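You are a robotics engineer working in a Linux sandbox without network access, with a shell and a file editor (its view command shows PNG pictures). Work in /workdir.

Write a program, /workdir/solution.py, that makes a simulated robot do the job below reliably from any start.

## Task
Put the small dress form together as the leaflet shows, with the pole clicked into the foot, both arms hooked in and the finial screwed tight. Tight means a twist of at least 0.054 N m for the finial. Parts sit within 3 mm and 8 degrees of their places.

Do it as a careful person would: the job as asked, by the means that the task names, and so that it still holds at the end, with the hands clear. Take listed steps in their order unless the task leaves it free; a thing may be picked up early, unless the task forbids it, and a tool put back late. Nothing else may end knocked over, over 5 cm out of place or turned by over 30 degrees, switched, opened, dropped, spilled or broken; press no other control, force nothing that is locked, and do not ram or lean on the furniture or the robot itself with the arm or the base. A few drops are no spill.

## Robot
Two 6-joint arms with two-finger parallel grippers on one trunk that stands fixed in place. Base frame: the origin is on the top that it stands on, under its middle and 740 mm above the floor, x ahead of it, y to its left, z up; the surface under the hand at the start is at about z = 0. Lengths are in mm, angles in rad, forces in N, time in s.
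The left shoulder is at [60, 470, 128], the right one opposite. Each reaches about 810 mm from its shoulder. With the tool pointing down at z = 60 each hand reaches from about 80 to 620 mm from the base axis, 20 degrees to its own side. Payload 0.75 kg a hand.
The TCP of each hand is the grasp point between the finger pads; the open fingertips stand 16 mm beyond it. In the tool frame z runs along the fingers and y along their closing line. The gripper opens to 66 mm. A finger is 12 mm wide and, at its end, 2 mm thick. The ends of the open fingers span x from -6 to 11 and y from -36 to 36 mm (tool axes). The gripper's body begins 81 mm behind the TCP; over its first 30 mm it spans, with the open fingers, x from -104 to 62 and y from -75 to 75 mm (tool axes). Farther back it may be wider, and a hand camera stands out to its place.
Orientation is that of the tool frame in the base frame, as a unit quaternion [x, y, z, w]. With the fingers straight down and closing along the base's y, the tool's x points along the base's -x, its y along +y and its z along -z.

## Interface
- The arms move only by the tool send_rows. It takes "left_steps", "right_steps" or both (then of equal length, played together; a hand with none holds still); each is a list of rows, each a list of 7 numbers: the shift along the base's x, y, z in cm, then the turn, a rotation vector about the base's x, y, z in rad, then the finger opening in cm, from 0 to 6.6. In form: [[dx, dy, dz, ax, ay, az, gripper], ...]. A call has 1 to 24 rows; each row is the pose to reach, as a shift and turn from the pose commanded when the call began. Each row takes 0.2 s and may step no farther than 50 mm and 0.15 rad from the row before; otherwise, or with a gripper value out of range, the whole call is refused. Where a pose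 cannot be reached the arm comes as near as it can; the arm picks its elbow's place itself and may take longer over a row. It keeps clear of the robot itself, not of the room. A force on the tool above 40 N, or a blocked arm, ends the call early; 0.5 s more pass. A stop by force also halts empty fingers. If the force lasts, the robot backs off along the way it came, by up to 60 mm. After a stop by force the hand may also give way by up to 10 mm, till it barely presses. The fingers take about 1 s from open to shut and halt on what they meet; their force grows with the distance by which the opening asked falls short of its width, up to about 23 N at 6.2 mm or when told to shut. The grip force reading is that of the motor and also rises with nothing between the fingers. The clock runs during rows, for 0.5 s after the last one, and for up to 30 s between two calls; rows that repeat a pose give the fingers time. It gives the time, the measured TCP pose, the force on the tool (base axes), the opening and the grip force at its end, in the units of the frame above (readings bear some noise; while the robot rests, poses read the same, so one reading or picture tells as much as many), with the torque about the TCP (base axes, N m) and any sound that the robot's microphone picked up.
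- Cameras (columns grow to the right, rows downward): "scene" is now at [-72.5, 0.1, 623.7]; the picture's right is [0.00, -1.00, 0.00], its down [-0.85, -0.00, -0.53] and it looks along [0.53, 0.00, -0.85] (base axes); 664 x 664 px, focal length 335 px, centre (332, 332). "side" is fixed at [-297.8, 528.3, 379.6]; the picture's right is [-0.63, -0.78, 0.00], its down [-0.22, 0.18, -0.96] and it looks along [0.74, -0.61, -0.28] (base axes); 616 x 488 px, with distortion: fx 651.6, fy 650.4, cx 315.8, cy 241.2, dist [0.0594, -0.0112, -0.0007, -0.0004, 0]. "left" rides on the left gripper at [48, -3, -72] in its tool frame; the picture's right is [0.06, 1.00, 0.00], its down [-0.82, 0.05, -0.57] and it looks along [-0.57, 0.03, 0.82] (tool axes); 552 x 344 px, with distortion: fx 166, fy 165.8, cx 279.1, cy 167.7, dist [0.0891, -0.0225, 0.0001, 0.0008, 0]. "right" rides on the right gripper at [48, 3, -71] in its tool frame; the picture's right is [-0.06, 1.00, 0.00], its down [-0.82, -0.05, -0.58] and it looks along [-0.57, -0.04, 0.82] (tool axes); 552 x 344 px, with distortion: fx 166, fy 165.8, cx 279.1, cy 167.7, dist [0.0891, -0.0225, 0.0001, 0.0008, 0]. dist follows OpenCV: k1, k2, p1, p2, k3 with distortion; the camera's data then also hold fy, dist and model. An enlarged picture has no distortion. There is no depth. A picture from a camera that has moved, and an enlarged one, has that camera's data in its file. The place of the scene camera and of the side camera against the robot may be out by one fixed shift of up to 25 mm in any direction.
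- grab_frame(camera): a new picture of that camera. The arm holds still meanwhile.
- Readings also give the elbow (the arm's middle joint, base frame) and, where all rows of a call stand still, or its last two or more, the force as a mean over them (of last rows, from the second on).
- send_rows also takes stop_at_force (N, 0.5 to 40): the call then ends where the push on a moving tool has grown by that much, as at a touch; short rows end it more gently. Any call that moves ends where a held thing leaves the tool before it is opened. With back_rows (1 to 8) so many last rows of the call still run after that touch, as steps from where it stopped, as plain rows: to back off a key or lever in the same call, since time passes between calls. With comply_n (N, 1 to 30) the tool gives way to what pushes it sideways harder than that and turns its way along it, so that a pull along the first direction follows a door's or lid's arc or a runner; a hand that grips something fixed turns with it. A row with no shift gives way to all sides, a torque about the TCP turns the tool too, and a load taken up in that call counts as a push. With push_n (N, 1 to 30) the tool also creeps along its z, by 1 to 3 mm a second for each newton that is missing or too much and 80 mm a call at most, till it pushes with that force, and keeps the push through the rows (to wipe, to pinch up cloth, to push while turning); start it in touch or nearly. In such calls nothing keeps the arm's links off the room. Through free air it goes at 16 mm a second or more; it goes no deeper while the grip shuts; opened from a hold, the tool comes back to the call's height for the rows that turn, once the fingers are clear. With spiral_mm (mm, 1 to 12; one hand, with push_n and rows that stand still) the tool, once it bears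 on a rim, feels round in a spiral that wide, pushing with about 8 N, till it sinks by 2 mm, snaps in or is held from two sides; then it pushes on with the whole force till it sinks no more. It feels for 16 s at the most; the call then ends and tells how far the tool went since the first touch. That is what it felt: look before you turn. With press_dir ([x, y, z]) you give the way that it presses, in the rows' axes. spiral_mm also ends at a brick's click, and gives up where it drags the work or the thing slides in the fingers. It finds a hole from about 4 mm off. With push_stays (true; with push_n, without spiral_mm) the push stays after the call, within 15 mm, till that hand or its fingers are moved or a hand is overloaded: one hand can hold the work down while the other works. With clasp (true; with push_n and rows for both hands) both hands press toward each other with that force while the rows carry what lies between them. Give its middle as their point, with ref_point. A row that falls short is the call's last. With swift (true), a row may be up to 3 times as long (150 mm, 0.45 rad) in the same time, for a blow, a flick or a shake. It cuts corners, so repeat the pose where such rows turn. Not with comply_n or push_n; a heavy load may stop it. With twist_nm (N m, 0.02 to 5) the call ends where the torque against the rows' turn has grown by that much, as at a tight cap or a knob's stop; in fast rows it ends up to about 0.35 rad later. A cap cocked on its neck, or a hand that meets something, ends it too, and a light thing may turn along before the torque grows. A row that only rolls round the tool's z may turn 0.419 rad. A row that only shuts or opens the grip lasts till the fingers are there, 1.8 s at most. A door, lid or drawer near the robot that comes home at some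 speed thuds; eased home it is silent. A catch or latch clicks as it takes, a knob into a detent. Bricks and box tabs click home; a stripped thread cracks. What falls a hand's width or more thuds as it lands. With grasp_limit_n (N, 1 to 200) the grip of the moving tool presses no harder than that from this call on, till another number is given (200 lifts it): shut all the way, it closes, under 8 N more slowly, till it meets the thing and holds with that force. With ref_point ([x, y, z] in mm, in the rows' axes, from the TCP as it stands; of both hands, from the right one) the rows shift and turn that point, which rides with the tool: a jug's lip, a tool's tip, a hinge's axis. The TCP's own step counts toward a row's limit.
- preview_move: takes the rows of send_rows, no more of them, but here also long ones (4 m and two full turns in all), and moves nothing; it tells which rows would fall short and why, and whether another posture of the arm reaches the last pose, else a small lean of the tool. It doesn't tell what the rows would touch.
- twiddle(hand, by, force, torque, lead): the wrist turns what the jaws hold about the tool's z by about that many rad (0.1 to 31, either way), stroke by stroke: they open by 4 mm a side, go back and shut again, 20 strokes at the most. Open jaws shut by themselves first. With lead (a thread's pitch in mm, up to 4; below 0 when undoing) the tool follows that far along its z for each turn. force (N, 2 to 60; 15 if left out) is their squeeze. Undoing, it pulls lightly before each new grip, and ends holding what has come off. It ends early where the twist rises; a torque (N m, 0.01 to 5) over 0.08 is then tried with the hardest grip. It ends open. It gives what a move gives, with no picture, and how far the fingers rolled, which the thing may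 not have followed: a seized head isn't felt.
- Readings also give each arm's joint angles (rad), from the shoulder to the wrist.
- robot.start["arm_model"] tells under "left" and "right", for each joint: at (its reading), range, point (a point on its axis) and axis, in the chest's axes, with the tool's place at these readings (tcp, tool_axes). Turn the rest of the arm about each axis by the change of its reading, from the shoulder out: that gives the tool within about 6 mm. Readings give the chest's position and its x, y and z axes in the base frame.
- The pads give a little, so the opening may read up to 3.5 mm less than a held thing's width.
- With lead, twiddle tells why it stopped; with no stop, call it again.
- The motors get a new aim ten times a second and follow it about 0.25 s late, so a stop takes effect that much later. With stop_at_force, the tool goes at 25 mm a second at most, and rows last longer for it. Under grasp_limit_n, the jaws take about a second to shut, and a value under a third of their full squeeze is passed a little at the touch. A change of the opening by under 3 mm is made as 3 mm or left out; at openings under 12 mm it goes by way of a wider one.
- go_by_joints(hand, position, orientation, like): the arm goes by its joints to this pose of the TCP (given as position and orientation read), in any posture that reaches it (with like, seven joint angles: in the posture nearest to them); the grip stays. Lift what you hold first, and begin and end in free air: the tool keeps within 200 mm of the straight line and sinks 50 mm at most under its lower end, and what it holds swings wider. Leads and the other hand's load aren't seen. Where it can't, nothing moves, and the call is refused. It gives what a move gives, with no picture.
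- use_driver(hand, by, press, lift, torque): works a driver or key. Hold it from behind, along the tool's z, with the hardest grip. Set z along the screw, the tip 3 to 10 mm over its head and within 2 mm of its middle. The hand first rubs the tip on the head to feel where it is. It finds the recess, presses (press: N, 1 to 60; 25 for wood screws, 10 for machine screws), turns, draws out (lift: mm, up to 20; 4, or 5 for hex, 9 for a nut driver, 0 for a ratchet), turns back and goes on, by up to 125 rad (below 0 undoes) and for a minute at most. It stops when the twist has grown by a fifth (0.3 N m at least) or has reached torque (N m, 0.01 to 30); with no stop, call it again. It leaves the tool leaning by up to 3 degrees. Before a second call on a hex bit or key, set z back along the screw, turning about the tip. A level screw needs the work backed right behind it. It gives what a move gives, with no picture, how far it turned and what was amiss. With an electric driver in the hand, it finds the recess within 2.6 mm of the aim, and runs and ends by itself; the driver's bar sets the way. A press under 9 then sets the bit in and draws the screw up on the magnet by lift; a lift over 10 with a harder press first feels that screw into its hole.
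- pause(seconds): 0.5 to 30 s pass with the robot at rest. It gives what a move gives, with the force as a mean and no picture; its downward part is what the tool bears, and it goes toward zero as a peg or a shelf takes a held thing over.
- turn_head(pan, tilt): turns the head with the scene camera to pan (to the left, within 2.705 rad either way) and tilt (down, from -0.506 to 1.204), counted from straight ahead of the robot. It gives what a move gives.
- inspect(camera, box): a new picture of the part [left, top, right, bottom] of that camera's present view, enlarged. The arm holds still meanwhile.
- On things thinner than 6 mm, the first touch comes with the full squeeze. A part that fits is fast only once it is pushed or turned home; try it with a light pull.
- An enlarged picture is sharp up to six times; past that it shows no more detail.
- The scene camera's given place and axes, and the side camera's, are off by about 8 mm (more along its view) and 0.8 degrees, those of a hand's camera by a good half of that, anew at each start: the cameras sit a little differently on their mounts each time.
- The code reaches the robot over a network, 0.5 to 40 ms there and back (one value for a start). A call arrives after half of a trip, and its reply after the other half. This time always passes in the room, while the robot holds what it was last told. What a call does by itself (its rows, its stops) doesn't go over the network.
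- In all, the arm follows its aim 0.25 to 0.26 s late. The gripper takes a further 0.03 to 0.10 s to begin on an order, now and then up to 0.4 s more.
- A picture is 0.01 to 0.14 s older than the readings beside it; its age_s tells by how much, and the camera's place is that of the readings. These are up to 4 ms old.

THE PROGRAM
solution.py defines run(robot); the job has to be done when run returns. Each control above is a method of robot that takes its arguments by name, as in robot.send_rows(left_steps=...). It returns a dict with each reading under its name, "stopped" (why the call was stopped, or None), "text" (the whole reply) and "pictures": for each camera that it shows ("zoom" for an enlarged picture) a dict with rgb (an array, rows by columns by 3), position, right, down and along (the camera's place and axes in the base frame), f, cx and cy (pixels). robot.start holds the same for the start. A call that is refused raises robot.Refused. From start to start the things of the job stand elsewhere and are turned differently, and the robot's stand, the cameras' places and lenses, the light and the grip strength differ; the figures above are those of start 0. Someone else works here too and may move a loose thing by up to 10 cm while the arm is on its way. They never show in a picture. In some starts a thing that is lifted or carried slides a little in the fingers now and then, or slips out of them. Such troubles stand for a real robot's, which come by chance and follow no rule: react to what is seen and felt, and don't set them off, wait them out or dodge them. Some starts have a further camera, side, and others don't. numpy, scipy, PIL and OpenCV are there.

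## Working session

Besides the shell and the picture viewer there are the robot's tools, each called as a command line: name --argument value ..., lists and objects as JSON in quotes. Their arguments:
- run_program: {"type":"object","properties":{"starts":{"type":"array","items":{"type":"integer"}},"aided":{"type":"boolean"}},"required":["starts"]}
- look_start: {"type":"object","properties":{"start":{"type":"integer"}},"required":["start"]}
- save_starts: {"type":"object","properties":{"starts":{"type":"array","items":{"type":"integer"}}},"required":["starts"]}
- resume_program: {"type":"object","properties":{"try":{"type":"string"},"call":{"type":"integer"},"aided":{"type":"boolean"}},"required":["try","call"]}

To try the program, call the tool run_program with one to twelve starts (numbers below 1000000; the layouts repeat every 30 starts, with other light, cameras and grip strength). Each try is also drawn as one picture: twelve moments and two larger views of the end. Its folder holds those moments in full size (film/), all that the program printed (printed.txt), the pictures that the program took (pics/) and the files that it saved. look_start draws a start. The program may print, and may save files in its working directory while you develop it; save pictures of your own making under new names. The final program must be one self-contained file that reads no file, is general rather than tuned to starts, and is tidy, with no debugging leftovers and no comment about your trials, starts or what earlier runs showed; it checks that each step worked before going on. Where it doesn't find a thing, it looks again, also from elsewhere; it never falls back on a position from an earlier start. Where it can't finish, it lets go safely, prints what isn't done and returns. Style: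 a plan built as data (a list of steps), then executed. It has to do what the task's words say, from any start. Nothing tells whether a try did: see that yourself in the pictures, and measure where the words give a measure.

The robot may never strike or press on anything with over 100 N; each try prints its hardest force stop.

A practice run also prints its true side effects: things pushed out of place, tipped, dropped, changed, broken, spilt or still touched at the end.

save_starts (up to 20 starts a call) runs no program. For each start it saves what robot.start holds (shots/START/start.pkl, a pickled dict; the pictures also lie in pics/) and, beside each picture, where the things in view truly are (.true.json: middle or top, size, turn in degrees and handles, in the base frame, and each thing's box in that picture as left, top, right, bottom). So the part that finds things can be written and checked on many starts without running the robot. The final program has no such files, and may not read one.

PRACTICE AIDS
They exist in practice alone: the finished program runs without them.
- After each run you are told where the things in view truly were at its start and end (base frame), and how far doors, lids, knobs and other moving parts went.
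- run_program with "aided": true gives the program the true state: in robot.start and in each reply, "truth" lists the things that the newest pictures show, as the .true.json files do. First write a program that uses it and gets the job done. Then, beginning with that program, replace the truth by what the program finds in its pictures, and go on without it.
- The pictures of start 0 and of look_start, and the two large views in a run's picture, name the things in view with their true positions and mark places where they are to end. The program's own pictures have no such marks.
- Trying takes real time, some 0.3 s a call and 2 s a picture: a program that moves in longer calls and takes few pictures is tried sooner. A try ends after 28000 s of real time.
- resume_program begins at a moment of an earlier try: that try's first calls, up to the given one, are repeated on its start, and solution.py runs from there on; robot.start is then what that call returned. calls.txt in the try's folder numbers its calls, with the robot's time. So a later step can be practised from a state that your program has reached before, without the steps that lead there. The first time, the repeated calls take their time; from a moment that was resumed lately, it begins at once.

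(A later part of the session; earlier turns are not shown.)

```bash
cd /workdir && cat src/j_bench.py src/k_plan.py
```

```text
# ---------------------------------------------------------------- what is where

def board_colour(views):
    points = np.array([(x, y, BOARD_TOP) for x in range(-150, 100, 10) for y in range(-330, 330, 10)])
    return np.median(np.vstack([sample(view.log, view.project(points[view.sees(points)])) for view in views]), 0)


def find_cloth(view):
    """Hulls round the red cloth that may lie beside the board."""
    table = np.array([(x, y, 30.0) for x in range(-300, 400, 8) for y in range(-700, 700, 8) if abs(y) > 330])
    tint = tint_of(sample(view.log, view.project(table)), board_colour([view]))
    red = table[view.sees(table) & (tint[:, 1] > 0.3) & (tint[:, 2] < 0.05)]
    margin = box((-20, 20), (-12, 12), (-30, 45)).corners
    patches = [red[side * red[:, 1] > 0] for side in (1, -1)]
    return [Hull(np.vstack([patch + corner for corner in margin])) for patch in patches if len(patch) > 40]


class Album:
    """Enlarged pictures from a camera that stands still; a new one is taken only where none shows the points."""

    def __init__(self, look, margin):
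        self.look, self.margin, self.views = look, margin, []

    def showing(self, points):
        for view in self.views:
            if view.sees(points, 25).all():
                return view
        self.views.append(self.look(np.vstack([points - self.margin, points + self.margin])))
        return self.views[-1]


class Bench:
    """The parts and the other things on the table, as last seen."""

    def __init__(self, rig):
        self.rig, self.parts, self.fixed, self.memory = rig, kit(), [], None

    def furnish(self):
        """Notes what stands about: holder, leaflet, the robot's own mast and feet, and the cloth."""
        leaflet = Hull([(x, y, z) for x, z in ((153, 0), (355, 0), (355, 277), (240, 277)) for y in (-214, 214)])
        mast = Hull(np.vstack([ring(0, 56, 56, 8), ring(80, 56, 56, 8), ring(714, 45, 45, 8) - 162 * EX]))
        feet = [cylinder(arm.shoulder, *size) for arm in self.rig.arms for size in ((108, 0, 22), (72, 0, 75))]
        self.fixed = [box((-14, 14), (-14, 14), (0, 28)).at(HOLDER), leaflet]
        self.fixed += [hull.at(self.rig.arms[0].first_base) for hull in [mast] + feet]
        self.fixed += find_cloth(self.rig.scene_view())

    def placed(self):
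        return [part for part in self.parts.values() if part.place is not None]

    def missing(self):
        return [part for part in self.parts.values() if part.place is None]

    def hulls(self, without=(), arms=()):
        return (self.fixed + [hull for part in self.placed() if part not in without for hull in part.hulls()]
                + [hull for arm in arms for hull in arm_hulls(arm, arm.joints, arm.opening)])

    def blockers(self, *parts):
        return self.hulls(parts, self.rig.arms)

    def form(self):
        return [part for part in self.placed() if part.fitted]

    def move(self, part, place):
        """Notes a new pose; the parts that are fitted together shift as one."""
        shift = (apply(place, part.middle) - part.centre()) * (1, 1, 0)
        for other in self.form() if part.fitted else ():
            other.place = shifted(other.place, shift)
        part.place = place

    def hangs_free(self, part, height):
        """Whether a part, raised by a height, is clear of everything."""
        place = shifted(part.place, height * EZ)
        points = apply(place, part.skin)
        others = np.vstack([apply(other.place, other.skin) for other in self.placed() if other is not part])
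        pairs = [(hull, points) for hull in self.hulls([part])] + [(hull, others) for hull in part.hulls(place)]
        return (points[:, 2] - floor_under(points)).min() > 4 and all(h.distance(p).min() > 4 for h, p in pairs)

    def rise(self, part):
        """By how much a part has to be raised to hang free."""
        return next((height for height in range(0, 400, 5) if self.hangs_free(part, height)), 0)

    def headroom(self, part):
        """How far to lift a part from where it lies: less than usual under an overhang, more on the pole."""
        height = self.rise(part)
        goal = max(part.lift, height + 12)
        while height < goal and self.hangs_free(part, height + 5):
            height += 5
        return min(height, goal) if height > 15 else goal

    def open_spots(self, part):
        """Points over the board, and how far each lies from all things but one part."""
        spots = np.array(list(product(range(-140, 100, 35), range(-280, 281, 40), [BOARD_TOP + 15])), float)
        return spots, np.min([hull.distance(spots + EZ * up) for hull in self.hulls([part]) for up in (0, 80)], 0)

    def follow_form(self):
        """Fits the foot and all that is on it as one body, near where it was or, failing that, farther off."""
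        foot, form, shape = self.parts["foot"], self.form(), Shape()
        for part in form:
            if part.name != "padded arm":
                part.place = upright((*foot.place[:2, 3], part.place[2, 3]), yaw_of(part.place))
            shape.add(part.shape, inv(foot.place) @ part.place)
        corners, blockers = np.vstack([hull.corners for hull in shape.hulls]), self.blockers(*form)
        for reach, turn in ((0, 8), (120, 180)):
            margin = np.array([reach + 15, reach + 15, 0])
            view = self.rig.scene_view(np.vstack([apply(foot.place, corners) + way * margin for way in (1, -1)]))
            maps, ticks = edge_maps(view), np.arange(-reach, reach + 1, 40)
            guesses = [slide_over(view, maps, shape, nudge(foot.place, np.r_[x, y, 0, 0, 0, yaw * DEG]), blockers, 25)
                       for x in ticks for y in ticks for yaw in sorted(range(-turn, turn + 1, 2 + turn // 10), key=abs)]
            fits = [fit_shapes([(shape, guess, spread([4, 4, 0.1], [0.1, 0.1, 6]))], [view], blockers, REACHES[:4])[0]
                    for _, guess in sorted(guesses, key=lambda guess: -guess[0])[:2 + reach // 10]]
            fit = max(fits, key=lambda fit: fit.share - 0.02 * norm(gap(fit.place, foot.place)[3:]))
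            log("form", reach, fit.share, gap(fit.place, foot.place) / spread(1, 1))  # DEV
            if fit.share > 0.5:
                carried = upright((*fit.place[:2, 3], BOARD_TOP), yaw_of(fit.place)) @ inv(foot.place)
                for part in form:
                    part.place = carried @ part.place
                return
        raise Trouble("the foot is not to be seen")

    def find_standing_pole(self):
        """Looks for the pole in its holder and in the foot; in both it may lean."""
        pole, foot, leans = self.parts["pole"], self.parts["foot"], np.arange(-4, 4.1, 0.5) * DEG
        for stand in [HOLDER] + ([foot.place @ pose(SOCKET_FLOOR * EZ)] if foot.fitted else []):
            view = self.rig.scene_view(apply(stand, pole.skin))
            maps, blockers = edge_maps(view), self.blockers(pole)
            guesses = [slide_over(view, maps, pole.shape, nudge(stand, np.r_[0, 0, 0, a, b, 0]), blockers, 2)
                       for a in leans for b in leans[::2]]
            body = (pole.shape, max(guesses, key=lambda guess: guess[0])[1], pole.doubt([0.7, 0.7, 0.3], 2))
            fit = fit_shapes([body], [view], blockers, REACHES[1:])[0]
            log("standing pole", fit.share, gap(fit.place, stand) / spread(1, 1))  # DEV
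            if fit.share > 0.55:
                pole.place, pole.fitted, pole.sure = fit.place, stand is not HOLDER, True
                return

    def strays(self, parts):
        """Those of the parts that the head does not see where they were."""
        wide, close = Album(self.rig.scene_view, np.array([110, 110, 0])), Album(self.rig.scene_view, 12)

        def there(part, album):
            view, blockers = album.showing(apply(part.place, part.skin)), self.blockers(part)
            body = (part.shape, part.place, part.doubt([1, 1, 0.2], 1))
            return (len(seen_pieces(part.shape, part.place, view, blockers)[0]) < 20
                    or fit_shapes([body], [view], blockers, REACHES[1:])[0].share > 0.55)

        return [part for part in parts if not there(part, wide) and not there(part, close)]

    def search(self, look):
        """Looks over the whole table for the parts that have no place; look gives a view of some points."""
        if self.parts["pole"].place is None:
            self.find_standing_pole()
        if not self.missing():
            return
        views = [look(np.array([(x, y, 0) for x in xs for y in ys])) for xs in ((MAP_X[0], -110), (-130, MAP_X[1]))
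                 for ys in ((MAP_Y[0], 10), (-10, MAP_Y[1]))]
        album = Album(look, 12)
        self.find_usual([part for part in self.missing() if part.name == "foot"], views, album)
        self.find_usual(self.missing(), views, album)
        for part in self.missing():
            self.find_fallen(part, self.changes() + [spot for spot, _ in odd_spots(views, self.blockers())], album)

    def changes(self):
        """Spots where the table looks otherwise than when all things were last seen in their places."""
        if self.memory is None:
            return []
        arms = [hull for arm in self.rig.arms for hull in arm_hulls(arm, arm.joints, OPEN)]
        return changed_spots(self.memory, self.rig.scene_view(), self.hulls(), arms)

    def find_usual(self, parts, views, album):
        """Finds those of some parts that lie on the floor as they usually do."""
        maps, board, blockers, found = [edge_maps(view) for view in views], board_colour(views), self.blockers(), []
        for spot, size in odd_spots(views, blockers) if parts else ():
            k = np.argmin([np.abs(view.project(spot) - view.size / 2).max() for view in views])
            kinds = {part.name: part for part in parts if size > 0.2 * part.size[:2].min()}.values()
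            guesses = [(*hunch(views[k], maps[k], part, spot, rest, blockers), part)
                       for part in kinds for rest in part.rests]
            guesses = [(score, place, part) for score, place, part in guesses
                       if score > 0.3 and shows_tint(part, place, views[k], board, blockers)]
            for score, place, part in guesses:
                if score > 0.75 * max(guess[0] for guess in guesses):
                    view = album.showing(apply(place, part.skin))
                    fit = fit_lying(part, place, view, blockers)
                    found.append((trust(part, fit, view), fit, part.name))
        for share, fit, name in sorted(found, key=lambda f: -f[0] * f[1].count ** 0.1):
            part = next((part for part in parts if part.name == name and part.place is None), None)
            if part and share > 0.7 and fit.count > 18 and self.vacant(part, fit.place):
                log("found", name, share, apply(fit.place, part.middle), lean_of(fit.place) / DEG)  # DEV
                part.place, part.sure = fit.place, self.memory is None and name != "neck block"

    def lies(self, part, view, spot):
        """Fits, the best first, of a part that lies in whatever way near a spot."""
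        blockers = self.blockers(part)
        guesses = any_lies(part, view, spot, [other for other in self.placed() if other is not part])
        return sorted((fit_loosely(part, guess, [view], blockers) for guess in guesses), key=lambda fit: -fit.evidence)

    def find_fallen(self, part, spots, album):
        """Takes the best match of a part near any of some spots for its place, till a second look tells more."""
        best, reach = 0.55, 0.6 * norm(part.size) + 25
        for spot in spots if part.grips else ():
            if best < 0.85:
                view = album.showing(spot + box((-reach, reach), (-reach, reach), (0, 30)).corners)
                fit = self.lies(part, view, spot)[0]
                if trust(part, fit, view) > best and fit.count > 18 and self.vacant(part, fit.place):
                    best, found = trust(part, fit, view), fit.place
        if best > 0.55:
            log("fallen", part.name, best, apply(found, part.middle), lean_of(found) / DEG, len(spots))  # DEV
            part.place, part.sure = found, False

    def vacant(self, part, place):
        """Whether a pose is clear of other things and of the places where the part was wrongly seen."""
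        points, hulls = apply(place, part.skin), self.hulls([part])
        return (all(np.mean(hull.distance(points) < 0) < 0.15 for hull in hulls)
                and all(norm(apply(place, part.middle) - mirage) > 15 for mirage in part.mirages))
# ---------------------------------------------------------------- choosing grips

STANDOFF = 50.0


def opening_for(width):
    return min(OPEN, width + 12)


class Stop:
    """A pose of a part that a hand comes to along its fingers, and that the part enters or leaves straight up."""

    def __init__(self, place, rise, kind):
        self.place, self.rise, self.kind = place, rise, kind

    def empty_way(self, grips, count):
        tools = (self.place @ grips)[..., None, :, :]
        return tools @ np.array([pose(-EZ * back) for back in np.linspace(STANDOFF, 0, count)])

    def loaded_way(self, grips, count):
        tools = (self.place @ grips)[..., None, :, :]
        return np.array([pose(EZ * height) for height in np.linspace(0, self.rise, count)]) @ tools


class Leg:
    """One carry: an arm takes a part with a grip and brings it to a stop."""

    def __init__(self, arm, grip, width, stop):
        self.arm, self.grip, self.width, self.stop = arm, grip, width, stop

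    def slipped(self):
        """Whether the part sits in the fingers much otherwise than was planned."""
        miss = gap(inv(self.arm.held), self.grip)
        return norm(miss[:3]) > 5 or norm(miss[3:]) > 8 * DEG


def strain(arm, tools):
    """How awkward each run of tool poses is for an arm; infinite where it cannot follow them."""
    joints = arm.readings_for(tools)
    freedom = arm.freedom(joints).min(-1)
    smooth = np.abs(np.diff(joints, axis=-2)).max((-1, -2)) < 0.9
    return np.where(smooth & (freedom > 0.08), 4 * np.maximum(0, 0.55 - freedom), np.inf)


def poor_sight(tools, eye):
    """Hands see a joint best from the side and with their camera beneath; they should not hide it from the eye."""
    lean = np.arccos(np.clip(-tools[..., 2, 2], -1, 1))
    in_line = np.sum(tools[..., :3, 2] * unit(tools[..., :3, 3] - eye), -1)
    return 1.5 * (tools[..., 2, 0] > 0) + ((lean - 48 * DEG) / (20 * DEG)) ** 2 + 8 * np.maximum(0, in_line - 0.6)


class Planner:
    """Finds how a part gets from where it is to a goal: directly, by way of the board, or from hand to hand."""

    def __init__(self, bench, part, goals, grips=None):
        self.bench, self.part, self.goals, self.arms = bench, part, goals, bench.rig.arms
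        self.grips, self.widths, self.costs = map(np.array, zip(*(grips or part.grips + part.spare)))
        self.hulls, self.rooms, self.fits = bench.hulls([part]), {}, {}
        self.start, self.holding = (Stop(part.place, bench.headroom(part), "lying"),), None
        for arm in self.arms:
            if arm.load is part:
                self.start, self.holding = (), [(0.0, arm, len(self.grips), ())]
                self.fits[len(self.grips)] = True
                self.grips = np.concatenate([self.grips, [inv(arm.held)]])
                self.widths, self.costs = np.r_[self.widths, arm.opening + 1.5], np.r_[self.costs, 0]
        for grip in part.tried:
            self.costs = self.costs + 6 * (np.abs(self.grips[:, :3, 2] - grip[:3, 2]).max(1) < 0.2)

    def effort(self, arm, stop, index):
        """The cost of each of these grips at a stop, obstacles aside."""
        grips = self.grips[index]
        tools = np.concatenate([stop.empty_way(grips, 2), stop.loaded_way(grips, 3)[:, 1:]], 1)
        cost = strain(arm, tools)
        if stop.kind == "goal":
            return cost + self.costs[index] / 2 + poor_sight(tools[:, 1], self.bench.rig.scene_camera[:3, 3])
        return np.where(tools[:, 1, 2, 2] < -0.45, cost + self.costs[index] / 2, np.inf)

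    def suits(self, k):
        """Whether the hand can come to a grip and close without fouling the part itself."""
        if k not in self.fits:
            hulls, width = self.part.shape.hulls, self.widths[k]
            way = Stop(np.eye(4), 0, "air").empty_way(self.grips[k], 6)
            self.fits[k] = (Space(None, hulls, width + 4, floor=False).hand_room(way[-1], 2).min() > 0
                            and Space(None, hulls, opening_for(width), floor=False).hand_room(way, 2).min() > 1
                            and min(hull.at(way[-1]).distance(self.part.skin).min() for hull in PALM) > 6)
        return self.fits[k]

    def tightness(self, arm, stop, k):
        """The cost of the obstacles near a grip at a stop; infinite where the arm would touch them."""
        if (arm, stop, k) not in self.rooms:
            grip, width, room = self.grips[k], self.widths[k], -1
            ways = ((opening_for(width), stop.empty_way(grip, 1 + 4)[::-1]),
                    (width, stop.loaded_way(grip, 2 + int(stop.rise / 20))))
            if Space(arm, self.hulls, ways[0][0]).hand_room(ways[0][1][0], 1)[0] > 0.5 and self.suits(k):
                room = min(Space(arm, self.hulls, opening).clearance(arm.readings_for(way), 8).min()
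                           for opening, way in ways)
            self.rooms[arm, stop, k] = 5 / (room + 0.5) if room > 0.5 else np.inf
        return self.rooms[arm, stop, k]

    def ranked(self, stop_lists, among=None, wanted=8):
        """The best (cost, arm, grip, stops) that work at all stops of one of the lists."""
        options = []
        for arm, stops in product(self.arms, stop_lists):
            index = range(len(self.grips)) if among is None else {k for _, a, k, _ in among if a is arm}
            index, cost = np.array(sorted(index), int), np.zeros(len(index))
            for stop in stops:
                if len(index):
                    cost = cost + self.effort(arm, stop, index)
                    index, cost = index[np.isfinite(cost)], cost[np.isfinite(cost)]
            options += [(c, arm, k, stops) for c, k in zip(cost, index)]
        best = []
        for cost, arm, k, stops in sorted(options, key=lambda option: option[0])[:2500]:
            if len(best) >= wanted and cost > best[wanted // 8][0] - 0.6 * len(stops):
                break
            for stop in stops:
                cost += self.tightness(arm, stop, k) if np.isfinite(cost) else 0
            if np.isfinite(cost):
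                best = sorted(best + [(cost, arm, k, stops)], key=lambda option: option[0])
        return best

    def leg(self, option):
        _, arm, k, stops = option
        return Leg(arm, self.grips[k], self.widths[k], stops[-1])

    def hands_apart(self, giver, taker):
        """The room between two hands while one comes to its grip and the other leaves its own."""
        least = 12.0 * (self.grips[giver, :3, 2] @ self.grips[taker, :3, 2] < 0.3)
        for still, moving in ((giver, taker), (taker, giver)):
            hulls = hand_hulls(self.grips[still], self.widths[still])
            way = Stop(np.eye(4), 0, "air").empty_way(self.grips[moving], 4)
            space = Space(None, hulls, opening_for(self.widths[moving]), floor=False)
            least = min(least, space.hand_room(way, least).min()) if least > 4 else least
        return least

    def meeting(self, giver, taker):
        """The cost and the stop of the best place in the air for one hand to pass the part to the other."""
        turns = Rotation.random(1200, random_state=1).as_matrix()
        spots = apply(self.arms[0].first_base, list(product((190, 260), (-150, 0, 150), (250, 330))))
        places = np.array([pose(spot, turn) for spot in spots for turn in turns]) @ pose(-self.part.middle)
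        sight = unit(places[:, :3, 3] - self.bench.rig.scene_camera[:3, 3])
        cost, ways = 0, []
        for _, arm, k, _ in (giver, taker):
            ways.append(places[:, None] @ Stop(np.eye(4), 0, "air").empty_way(self.grips[k], 3))
            joints = arm.readings_for(ways[-1][:, -1])
            cost = cost + strain(arm, ways[-1]) + 0.1 * norm(joints[:, [3, 5]])
            cost = cost + 2 * np.maximum(0, np.sum(ways[-1][:, -1, :3, 2] * sight, 1))
        for n in np.argsort(cost)[:40]:
            room = 20.0 if np.isfinite(cost[n]) else 0
            for (_, arm, k, _), way, (_, other, j, _), beside in zip((giver, taker), ways, (taker, giver), ways[::-1]):
                if room > 15:
                    links = arm_hulls(other, other.readings_for(beside[n, -1]), self.widths[j])[-2:]
                    space = Space(arm, self.hulls + links, OPEN, apply(inv(self.grips[k]), self.part.skin))
                    room = space.clearance(arm.readings_for(way[n]), room).min()
            if room > 15:
                return cost[n], Stop(places[n], 0, "air")
        return np.inf, None

    def by_hand(self, givers, takers):
        pairs = sorted(((g, t) for g in givers for t in takers if g[1] is not t[1]), key=lambda p: p[0][0] + p[1][0])
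        pairs = [(g, t) for g, t in pairs if self.grips[g[2], :3, 2] @ self.grips[t[2], :3, 2] < 0.3]
        rated = []
        for giver, taker in pairs[::1 + len(pairs) // 600]:
            room = self.hands_apart(giver[2], taker[2])
            if room > 4:
                rated.append((giver[0] + taker[0] + 12 / room, giver, taker))
        plans = []
        for cost, giver, taker in sorted(rated, key=lambda r: r[0])[:24:3]:
            more, stop = self.meeting(giver, taker) if len(plans) < 3 else (np.inf, None)
            if stop:
                plans.append((cost + more, [self.leg((*giver[:3], [stop])), self.leg(taker)]))
        return plans

    def free_stops(self):
        """Places on the board, clear of other things, where the part could lie in the nearest of its usual ways."""
        part = self.part
        rest = min(part.rests, key=lambda rest: norm(rest[2, :3] - part.place[2, :3])) @ pose(-part.middle)
        spots, room = self.bench.open_spots(part)
        reach = norm(apply(rest, part.skin)[:, :2]).max()
        free = spots[(room > reach + 22) & over_board(spots, -reach - 4)]
        return [Stop(rested(part, upright(spot, yaw) @ rest), 45.0, "lying")
                for spot in free[::1 + len(free) // 24] for yaw in np.arange(8) * np.pi / 4]

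    def by_board(self, givers, takers, stops):
        plans = []
        onward = self.ranked([(stop, goal) for stop in stops for goal in self.goals], takers, 200)
        for stop in list({option[3][0]: None for option in onward})[:12]:
            first = self.ranked([(*self.start, stop)], givers)
            if first:
                plans.append((first[0][0] + next(o[0] for o in onward if o[3][0] is stop), [self.leg(first[0])]))
        return plans

    def go_betweens(self, takers):
        """Spare grips from which the other hand can take the part over with one of the grips of takers."""
        spare = len(self.part.grips) + np.random.default_rng(0).permutation(len(self.part.spare))[:120]
        return [(self.costs[k], arm, k, [Stop(None, 0, "hand")]) for arm in self.arms for k in spare if self.suits(k)
                and any(self.hands_apart(k, j) > 6 for _, _, j, _ in [t for t in takers if t[1] is not arm][:60:6])]

    def roundabout(self, givers, takers, stops):
        """Plans that only set the part down the usual way up in the middle, or turn it over on the way there."""
        middle = apply(self.arms[0].first_base, (250, 0, 0))
        stops = sorted(stops, key=lambda stop: norm(apply(stop.place, self.part.middle) - middle))[:40]
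        plans = [(o[0], [self.leg(o)]) for o in self.ranked([(*self.start, stop) for stop in stops], givers)]
        if plans or not givers:
            return plans
        setters = self.ranked([(stop,) for stop in stops[::3]], wanted=120)
        return self.by_hand(givers, setters) or self.by_hand(givers, self.go_betweens(takers + setters))

    def legs(self):
        """The carries that come next; unless they end at the goal, the part has to be planned for anew."""
        direct = self.ranked([(*self.start, goal) for goal in self.goals], self.holding)
        plans = [(option[0] - 3, [self.leg(option)]) for option in direct[:1]]
        if not plans or plans[0][0] > 4:
            givers = self.holding or self.ranked([self.start], wanted=120)
            takers = self.ranked([(goal,) for goal in self.goals], wanted=120)
            stops = self.free_stops()
            plans += self.by_board(givers, takers, stops) + self.by_hand(givers, takers)
            plans = plans or self.roundabout(givers, takers, stops)
        self.cost = min([p[0] for p in plans] + [99])  # DEV
        return min(plans, key=lambda plan: plan[0])[1] if plans else []
```

```bash
cd /workdir && cat src/l_work.py
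```

```text
# ---------------------------------------------------------------- basic skills

STANCES = list(product(np.arange(0, 360, 15) * DEG, np.array([20, 45, 60, 75]) * DEG, np.arange(4) * np.pi / 2))


class Worker:
    """Getting ready, getting about, and taking and letting go of parts."""

    def __init__(self, robot):
        self.rig = Rig(robot)
        self.bench = Bench(self.rig)
        self.parts, self.arms = self.bench.parts, self.rig.arms
        self.homes = {arm: arm.readings_for(aimed((230, arm.sign * 400, 330), 0, 0)) for arm in self.arms}

    def holder(self, part):
        return next((arm for arm in self.arms if arm.load is part), None)

    def space(self, arm):
        load = apply(arm.held, arm.load.skin) if arm.load else None
        opening = arm.opening if arm.load else max(arm.opening, arm.grip)
        return Space(arm, self.bench.hulls([arm.load], [self.rig.other(arm)]), opening, load)

    def go(self, arm, joints, margin=18):
        self.rig.follow(arm, self.space(arm).route(arm.joints, joints, margin))

    def parked(self, arm):
        return travel(arm.joints, self.homes[arm]) < 0.1

    def park(self, *arms):
        """Takes those of the arms that hold nothing out of the way."""
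        for arm in arms:
            if not arm.load and not self.parked(arm):
                self.go(arm, self.homes[arm])

    def clear_view(self):
        """Takes both hands up and out of the way, and finds the board."""
        for arm in self.arms:
            if not self.parked(arm):
                self.rig.follow(arm, [arm.joints, arm.joints - 0.25 * np.eye(6)[1], self.homes[arm]])
            self.rig.anchor(arm)
        self.rig.note(self.rig.robot.turn_head(pan=0.0, tilt=1.0))
        self.rig.place_robot()
        self.bench.furnish()

    def find_parts(self):
        self.bench.search(self.rig.scene_view)
        if len(self.bench.placed()) < 4:
            raise Trouble("the parts are not to be seen")

    def calibrate(self, side):
        """Shows the hand camera the grid from postures that differ as much as they can."""
        arm = next(arm for arm in self.arms if arm.side == side)
        spots = [(x, arm.sign * y, BOARD_TOP) for x in (-90, -20, 50) for y in (60, 150, 240)]
        stances = list(product(np.arange(0, 360, 45) * DEG, (0, 35 * DEG), (0, 60 * DEG, -60 * DEG)))
        joints = arm.readings_for(np.array([backed(aimed(spot, *stance), 175) for spot in spots for stance in stances]))
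        joints = joints[(arm.freedom(joints) > 0.3) & (np.abs(joints[:, [3, 5]]).max(1) < 2)]
        joints = joints[self.space(arm).clearance(joints, 45) >= 45]
        tried = []
        while len(arm.sightings) < 7 and len(tried) < 12:
            if arm.sightings and tried:
                score = np.min([norm((joints - done) * (2, 2, 2, 1, 1.5, 0.6)) for done in tried], 0)
            else:
                tool = arm.world(joints)[0]
                score = -100 * tool[:, 2, 2] - norm(tool[:, :2, 3] - (-40, arm.sign * 150))
                score -= sum((200 * (travel(joints, done) < 0.3) for done in tried), 0)
            tried.append(joints[np.argmax(score)])
            self.go(arm, tried[-1], 40 if len(arm.sightings) < 3 else 25)
            self.rig.sight_grid(arm, self.bench.placed())
        log("calibrated", side, len(arm.sightings), len(tried), arm.errors[:6] / DEG)  # DEV
        self.park(arm)
        if len(arm.sightings) < 4:
            raise Trouble(f"the {side} hand camera does not find the grid")

    def review(self):
        """With empty hands out of the way, checks that all things are where they were, or finds them anew."""
        self.park(*self.arms)
        if self.bench.form():
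            self.bench.follow_form()
        for part in self.bench.strays([p for p in self.bench.placed() if not p.fitted and not self.holder(p)]):
            log("STRAY", part.name)  # DEV
            part.lose()
        if self.bench.missing():
            self.bench.search(self.rig.scene_view)
        elif all(map(self.parked, self.arms)):
            self.bench.memory = self.rig.scene_view()

    def survey(self, arm, spot):
        """Searches the table with a hand's camera from over a spot on the arm's side."""
        target = apply(arm.first_base, (spot[0], arm.sign * spot[1], 0))
        tools = [aimed(target, way * DEG, lean * DEG) @ pose((0, 0, -300), inv(arm.mount())[:3, :3])
                 for way in range(0, 360, 20) for lean in (0, 15, 30)]
        joints = arm.readings_for(np.array(tools))
        rating = np.minimum(arm.freedom(joints), 0.6) * (self.space(arm).clearance(joints) > 25)
        if rating.max() > 0.1 and not arm.load:
            self.go(arm, joints[np.argmax(rating)])
            self.rig.sight_grid(arm, self.bench.placed())
            self.bench.search(lambda points: self.rig.hand_view(arm, points))
            self.park(arm)

    def examine(self, part):
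        """Makes sure, with a hand as a second eye, whether and how a part lies where it was seen."""
        near, bench = part.surroundings(25), self.bench
        watcher = self.watch(near, [part])
        looks = [(self.rig.scene_view(near), 0.3)] + ([(self.rig.hand_view(watcher, near), 2.5)] if watcher else [])
        blockers = bench.blockers(part)
        showing = [len(seen_pieces(part.shape, part.place, looks[0][0], hulls)[0]) for hulls in (blockers, ())]
        views, slack = zip(*looks[::1 if showing[0] > showing[1] / 2 else -1])
        spot = np.r_[part.centre()[:2], part.surroundings(0)[:, 2].min()]
        guesses = part.lookalikes(part.place) + [fit.place for fit in bench.lies(part, views[0], spot)[:10]]
        fit = fit_in_depth(part, guesses, views, blockers, slack)
        log("examine", part.name, fit.share, gap(fit.place, part.place) / spread(1, 1), apply(fit.place, part.middle), lean_of(fit.place) / DEG)  # DEV
        show(views, [(part, fit)], blockers)  # DEV
        if fit.share > 0.55 and bench.vacant(part, fit.place):
            down = rested(part, fit.place, unit(views[0].camera[:3, 3] - spot))
            part.place, part.sure = part.righted(down if norm(gap(down, fit.place)) < 4 else fit.place), True
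        else:
            part.mirages.append(part.centre())
            part.lose()
        self.park(*self.arms)

    def look_for(self, part):
        """Finds a part that has no sure place: with the head, then with each hand from several sides."""
        part.mirages = []
        for arm, spot in [(None, None)] * 3 + list(product(self.arms, ((120, 60), (380, 100), (250, 300)))):
            if part.place is None and arm:
                self.survey(arm, spot)
            elif part.place is None and part.mirages:
                self.bench.search(self.rig.scene_view)
            if part.place is not None and not part.sure:
                self.examine(part)
        if part.place is None:
            raise Trouble(f"the {part.name} is not to be found")

    def posts(self, watcher, near, things, tools):
        """Postures in which a hand sees what the head cannot, how far off things are, each with its worth."""
        other, head, target = self.rig.other(watcher), self.rig.scene_camera[:3, 3], near.mean(0)
        offsets = [pose(-watcher.mount()[:3, 3] - far * rot(-EY * angle * DEG) @ EZ)
                   for angle in (0, 25) for far in (170, 240, 310)]
        posts = watcher.readings_for(np.array([aimed(target, *stance) @ way for stance in STANCES for way in offsets]))
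        posts = posts[(watcher.freedom(posts) > 0.3) & (np.abs(posts[:, [3, 5]]).max(1) < 2.4)]
        busy = [hull for tool in tools for hull in arm_hulls(other, other.readings_for(tool), OPEN)]
        posts = posts[Space(watcher, self.bench.hulls([], [other]) + busy, OPEN).clearance(posts) > 25]
        view = View(self.rig.plain[watcher.side], None)
        blockers = [self.bench.hulls([thing], [other]) for thing in things]
        for joints in posts[::1 + len(posts) // 150]:
            own, view.camera = arm_hulls(watcher, joints, OPEN), watcher.camera(joints)
            worth = float(not any(hull.hides(head, near, 0).any() for hull in own))
            for thing, hulls in zip(things, blockers):
                points, tangents = seen_pieces(thing.shape, thing.place, view, hulls + own)[1:3]
                slopes = view.slopes(points, view.frame(points, tangents)[2]) @ unit(target - head)
                worth *= np.abs(slopes[np.all((points >= near.min(0)) & (points <= near.max(0)), 1)]).sum()
            yield worth, watcher, joints

    def watch(self, near, things, tools=()):
        """Posts an empty hand to watch things near some points, clear of these tool poses of the other; gives it."""
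        posts = [post for arm in self.arms if not arm.load for post in self.posts(arm, near, things, tools)]
        worth, watcher, joints = max(posts, key=lambda post: post[0], default=(0, None, None))
        log("watch", len(posts), worth)  # DEV
        if not worth:
            return None
        watcher.grip = OPEN
        self.go(watcher, joints, 25)
        return watcher

    def views(self, arm, points, scene=True, more=()):
        """Enlarged pictures of points from a hand, the head and a watching hand, and how far each may be off.

        The watching hand also takes more sets of points.
        """
        other = self.rig.other(arm)
        views = [(self.rig.hand_view(arm, points), 1.6)] + [(self.rig.scene_view(points), 0.3) for _ in range(scene)]
        if not other.load and not self.parked(other):
            views += [(self.rig.hand_view(other, some), 2.5) for some in (points, *more)]
        return zip(*views)

    def spot(self, arm, part, scene):
        """Fits a part that the hand is about to take; gives its pose as that hand sees it."""
        giver = self.holder(part)
        views, slack = self.views(arm, part.surroundings(8), scene)
        sigma = part.doubt(2, 3) if giver else part.doubt([2, 2, 1], (2, 2, 4))
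        sigma = sigma if scene else part.doubt([1, 1, 0.3], 1)
        blockers = self.bench.blockers(part)
        fit = fit_shapes([(part.shape, part.place, sigma)], views, blockers, slack=slack)[0]
        log("spot", part.name, round(fit.share, 2), gap(fit.place, part.place) / spread(1, 1), fit.shifts[0])  # DEV
        show(views, [(part, fit)], blockers)  # DEV
        if fit.share < 0.45:
            raise Trouble(f"the {part.name} is not where it was")
        part.place = fit.place
        if giver:
            giver.held = inv(giver.tool()) @ part.place
        return shifted(fit.place, fit.shifts[0])

    def reach_for(self, arm, part, grip, width):
        """Brings the open hand round a part; gives the part's pose as that hand sees it."""
        rig = self.rig
        arm.grip = opening_for(width)
        self.go(arm, arm.readings_for(backed(part.place @ grip, STANDOFF)))
        tool = self.spot(arm, part, True) @ grip
        rig.settle(arm, backed(tool, STANDOFF), 2.0, 2)
        rig.glide(arm, backed(tool, 22))
        rig.settle(arm, backed(tool, 22), 1.5, 3)
        rig.glide(arm, tool, 4)
        seen = self.spot(arm, part, part.name == "pole")
        rig.settle(arm, seen @ grip, 1.2, 4)
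        return seen

    def take(self, part, leg):
        """Takes a part from where it lies or from the other hand."""
        arm, giver = leg.arm, self.holder(part)
        seen = self.reach_for(arm, part, leg.grip, leg.width)
        opening = self.rig.jaws(arm, 0, grasp_limit_n=200)
        log("take", part.name, "opening", opening, leg.width)  # DEV
        if not 0.75 * leg.width - 3 < opening < leg.width + 4:
            part.tried.append(leg.grip)
            raise Trouble(f"the fingers did not get the {part.name}")
        held = inv(arm.tool()) @ seen
        if part.name == "pole":
            centre, closing = apply(held, leg.grip[:3, 3]), held[:3, :3] @ leg.grip[:3, 1]
            held = pose(centre, rot(np.cross(closing, EY))) @ pose(-centre) @ held
        arm.load, arm.held = part, shifted(held, -EY * apply(held, leg.grip[:3, 3])[1])
        if giver:
            self.let_go(giver)
            self.park(giver)
        self.lift(arm, 0 if giver else self.bench.headroom(part))
        self.park(self.rig.other(arm))

    def lift(self, arm, rise):
        """Raises the load till it is seen to hang free. The hand that holds the pole sees neither end of it."""
        part = arm.load
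        for _ in range(3):
            if rise and self.rig.glide(arm, shifted(arm.tool(), rise * EZ), 5):
                raise Trouble(f"the {part.name} did not come up")
            if part.name == "pole" and arm.opening > 2:
                self.watch(part.surroundings(0), [part], [shifted(arm.tool(), 100 * EZ)])
            self.regard(arm)
            if not self.bench.rise(part):
                return
            rise = self.bench.rise(part) + part.lift / 2
        raise Trouble(f"the {part.name} does not come free")

    def regard(self, arm, joint=None, near=None, wide=True):
        """Measures how the hand holds its load and, near some points, where the base of a joint stands."""
        part, tool, base = arm.load, arm.tool(), joint and joint.base
        if arm.opening < 2:
            raise Trouble(f"the {part.name} has slipped out of the fingers")
        whole = part.surroundings(8)
        long = joint and np.ptp(whole[:, 2]) > 100
        views, slack = self.views(arm, near if joint else whole, more=[whole] if long else [])
        blockers = self.bench.blockers(part, base)

        def fitted(slip, reaches):
            bodies = [(part.shape, nudge(tool, slip) @ arm.held, part.doubt(2.5, 3))]
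            bodies += [(base.shape, joint.origin, base.doubt([1, 1, 0.1], (0.1, 0.1, 2)))] if base else []
            return fit_shapes(bodies, views, blockers, reaches, slack)

        fits = fitted(np.zeros(6), REACHES[0 if wide else 1:])
        for swings, slides, doubtful in (((0,), part.slides, 1.1 * wide), ((-6, -3, 3, 6), (0,), 0.85 * wide),
                                         (range(-24, 25, 4), part.slides[::-2], 0.6)):
            if fits[0].share < doubtful:
                slips = [np.r_[slide * EZ, swing * DEG * tool[:3, 1]] for swing in swings for slide in slides]
                best = max((fitted(slip, REACHES) for slip in slips), key=lambda some: some[0].evidence)
                fits = best if best[0].evidence > fits[0].evidence + 8 + 0.05 * fits[0].count else fits
        for thing, fit in zip((part, base), fits):  # DEV
            log("regard", thing.name, round(fit.share, 2), gap(fit.place, thing.place) / spread(1, 1), fit.shifts[0], fit.shifts[2:3])  # DEV
        show(views, list(zip((part, base), fits)), blockers)  # DEV
        if fits[0].share < 0.5:
            raise Trouble(f"the {part.name} is not in the hand as it was")
        part.place, arm.held = fits[0].place, inv(tool) @ fits[0].place
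        if base:
            if fits[1].share < 0.4:
                raise Trouble(f"the {base.name} is not where it was")
            self.bench.move(base, fits[1].place)
            if norm(gap(base.place, joint.origin) / spread(2, 2)) > 1:
                joint.origin = base.place

    def let_go(self, arm):
        arm.load = None
        self.rig.jaws(arm, opening_for(arm.opening) if arm.grip == 0 else arm.grip)
        self.rig.glide(arm, backed(arm.tool(), STANDOFF), 5)

    def sink(self, arm, place, goal, step, lag, steer=0.0):
        """Lowers the load in steps to a height over a pose, or till it lags too far; gives the height it has then.

        Steer is the share of the sideways error that each step makes up for.
        """
        height = reached = arm.load.place[2, 3] - place[2, 3]
        bias = np.zeros(6)
        while reached > goal and reached - height < lag:
            height = max(height - step, min(height - 3, goal - 5))
            aim = nudge(place, bias + np.r_[height * EZ, 0, 0, 0]) @ inv(arm.held)
            stopped = self.rig.glide(arm, aim, 4, learn=False)
            miss = gap(place, arm.load.place)
            bias, reached = bias + steer * miss * (1, 1, 0, 1, 1, 1), -miss[2]
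            if stopped:
                break
        log("sink", round(height), -miss / spread(1, 1) if "miss" in locals() else "", arm.force)  # DEV
        return reached

    def ease(self, arm):
        """Takes the pressure off the load."""
        self.rig.drive(arm, [arm.joints], learn=False)

    def put_down(self, leg):
        arm, place, part = leg.arm, leg.stop.place, leg.arm.load
        self.go(arm, arm.readings_for(shifted(place, 35 * EZ) @ inv(arm.held)))
        self.regard(arm)
        self.rig.settle(arm, shifted(place, 15 * EZ) @ inv(arm.held), 1.5, 3)
        self.sink(arm, place, 0.5, 6, 7)
        self.ease(arm)
        self.let_go(arm)
        self.spot(arm, part, True)

    def fetch(self, part, goals):
        """Gets a part into a hand in a way that suits one of the goals; gives the last leg."""
        for _ in range(6):
            legs = Planner(self.bench, part, goals).legs()
            log("plan", part.name, [(l.arm.side, l.stop.kind, int(l.width), l.grip[:3, 2:].T.round(1).tolist()) for l in legs])  # DEV
            if not legs:
                if self.holder(part):
                    self.set_aside(self.holder(part))
                raise Trouble(f"no grip brings the {part.name} to its place")
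            for leg in legs:
                self.park(self.rig.other(leg.arm))
                if leg.arm.load is not part:
                    self.take(part, leg)
                if leg.stop.kind == "lying":
                    self.put_down(leg)
                elif leg.slipped() or leg.stop.kind == "hand":
                    break
                elif leg.stop.kind == "air":
                    self.go(leg.arm, leg.arm.readings_for(leg.stop.place @ inv(leg.arm.held)))
                else:
                    return leg
        raise Trouble(f"the {part.name} could not be brought into a good grip")

    def withdraw(self, arm):
        """After a mishap, takes a hand out from among things: straight up with a load, else back along its fingers."""
        if arm.load and self.rig.jaws(arm, 0) < 2:
            arm.load.lose()
            arm.load = None
        if arm.load:
            try:
                self.lift(arm, self.bench.rise(arm.load) + 12)
            except Trouble as trouble:
                print(trouble)
                self.set_aside(arm)
        elif arm.grip == 0 or self.space(arm).clearance(arm.joints)[0] < 10:
            self.let_go(arm)

    def set_aside(self, arm):
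        """Lowers the load as it hangs till it touches, on the nearest free place if it is free, and lets it go."""
        part = arm.load
        if arm.opening > 2 and not self.bench.rise(part):
            spots, room = self.bench.open_spots(part)
            away = norm(spots - part.centre())
            for spot in spots[np.argsort(away / 10 - np.minimum(room, 90))][:40]:
                place = rested(part, shifted(part.place, spot - part.centre()))
                tools = np.array([shifted(place, height * EZ) @ inv(arm.held) for height in (50, 25, 5)])
                if np.isfinite(strain(arm, tools)) and self.space(arm).clearance(arm.readings_for(tools)).min() > 0:
                    self.go(arm, arm.readings_for(tools[0]))
                    self.sink(arm, place, -15, 6, 9)
                    self.ease(arm)
                    break
        self.let_go(arm)
        part.lose()

    def recover(self):
        for arm in sorted(self.arms, key=lambda arm: arm.load is not None):
            if not self.parked(arm):
                self.withdraw(arm)
        self.park(*self.arms)
        if self.rig.scene_camera is not None and all(map(self.parked, self.arms)) and self.rig.follow_board():
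            self.bench.furnish()
```

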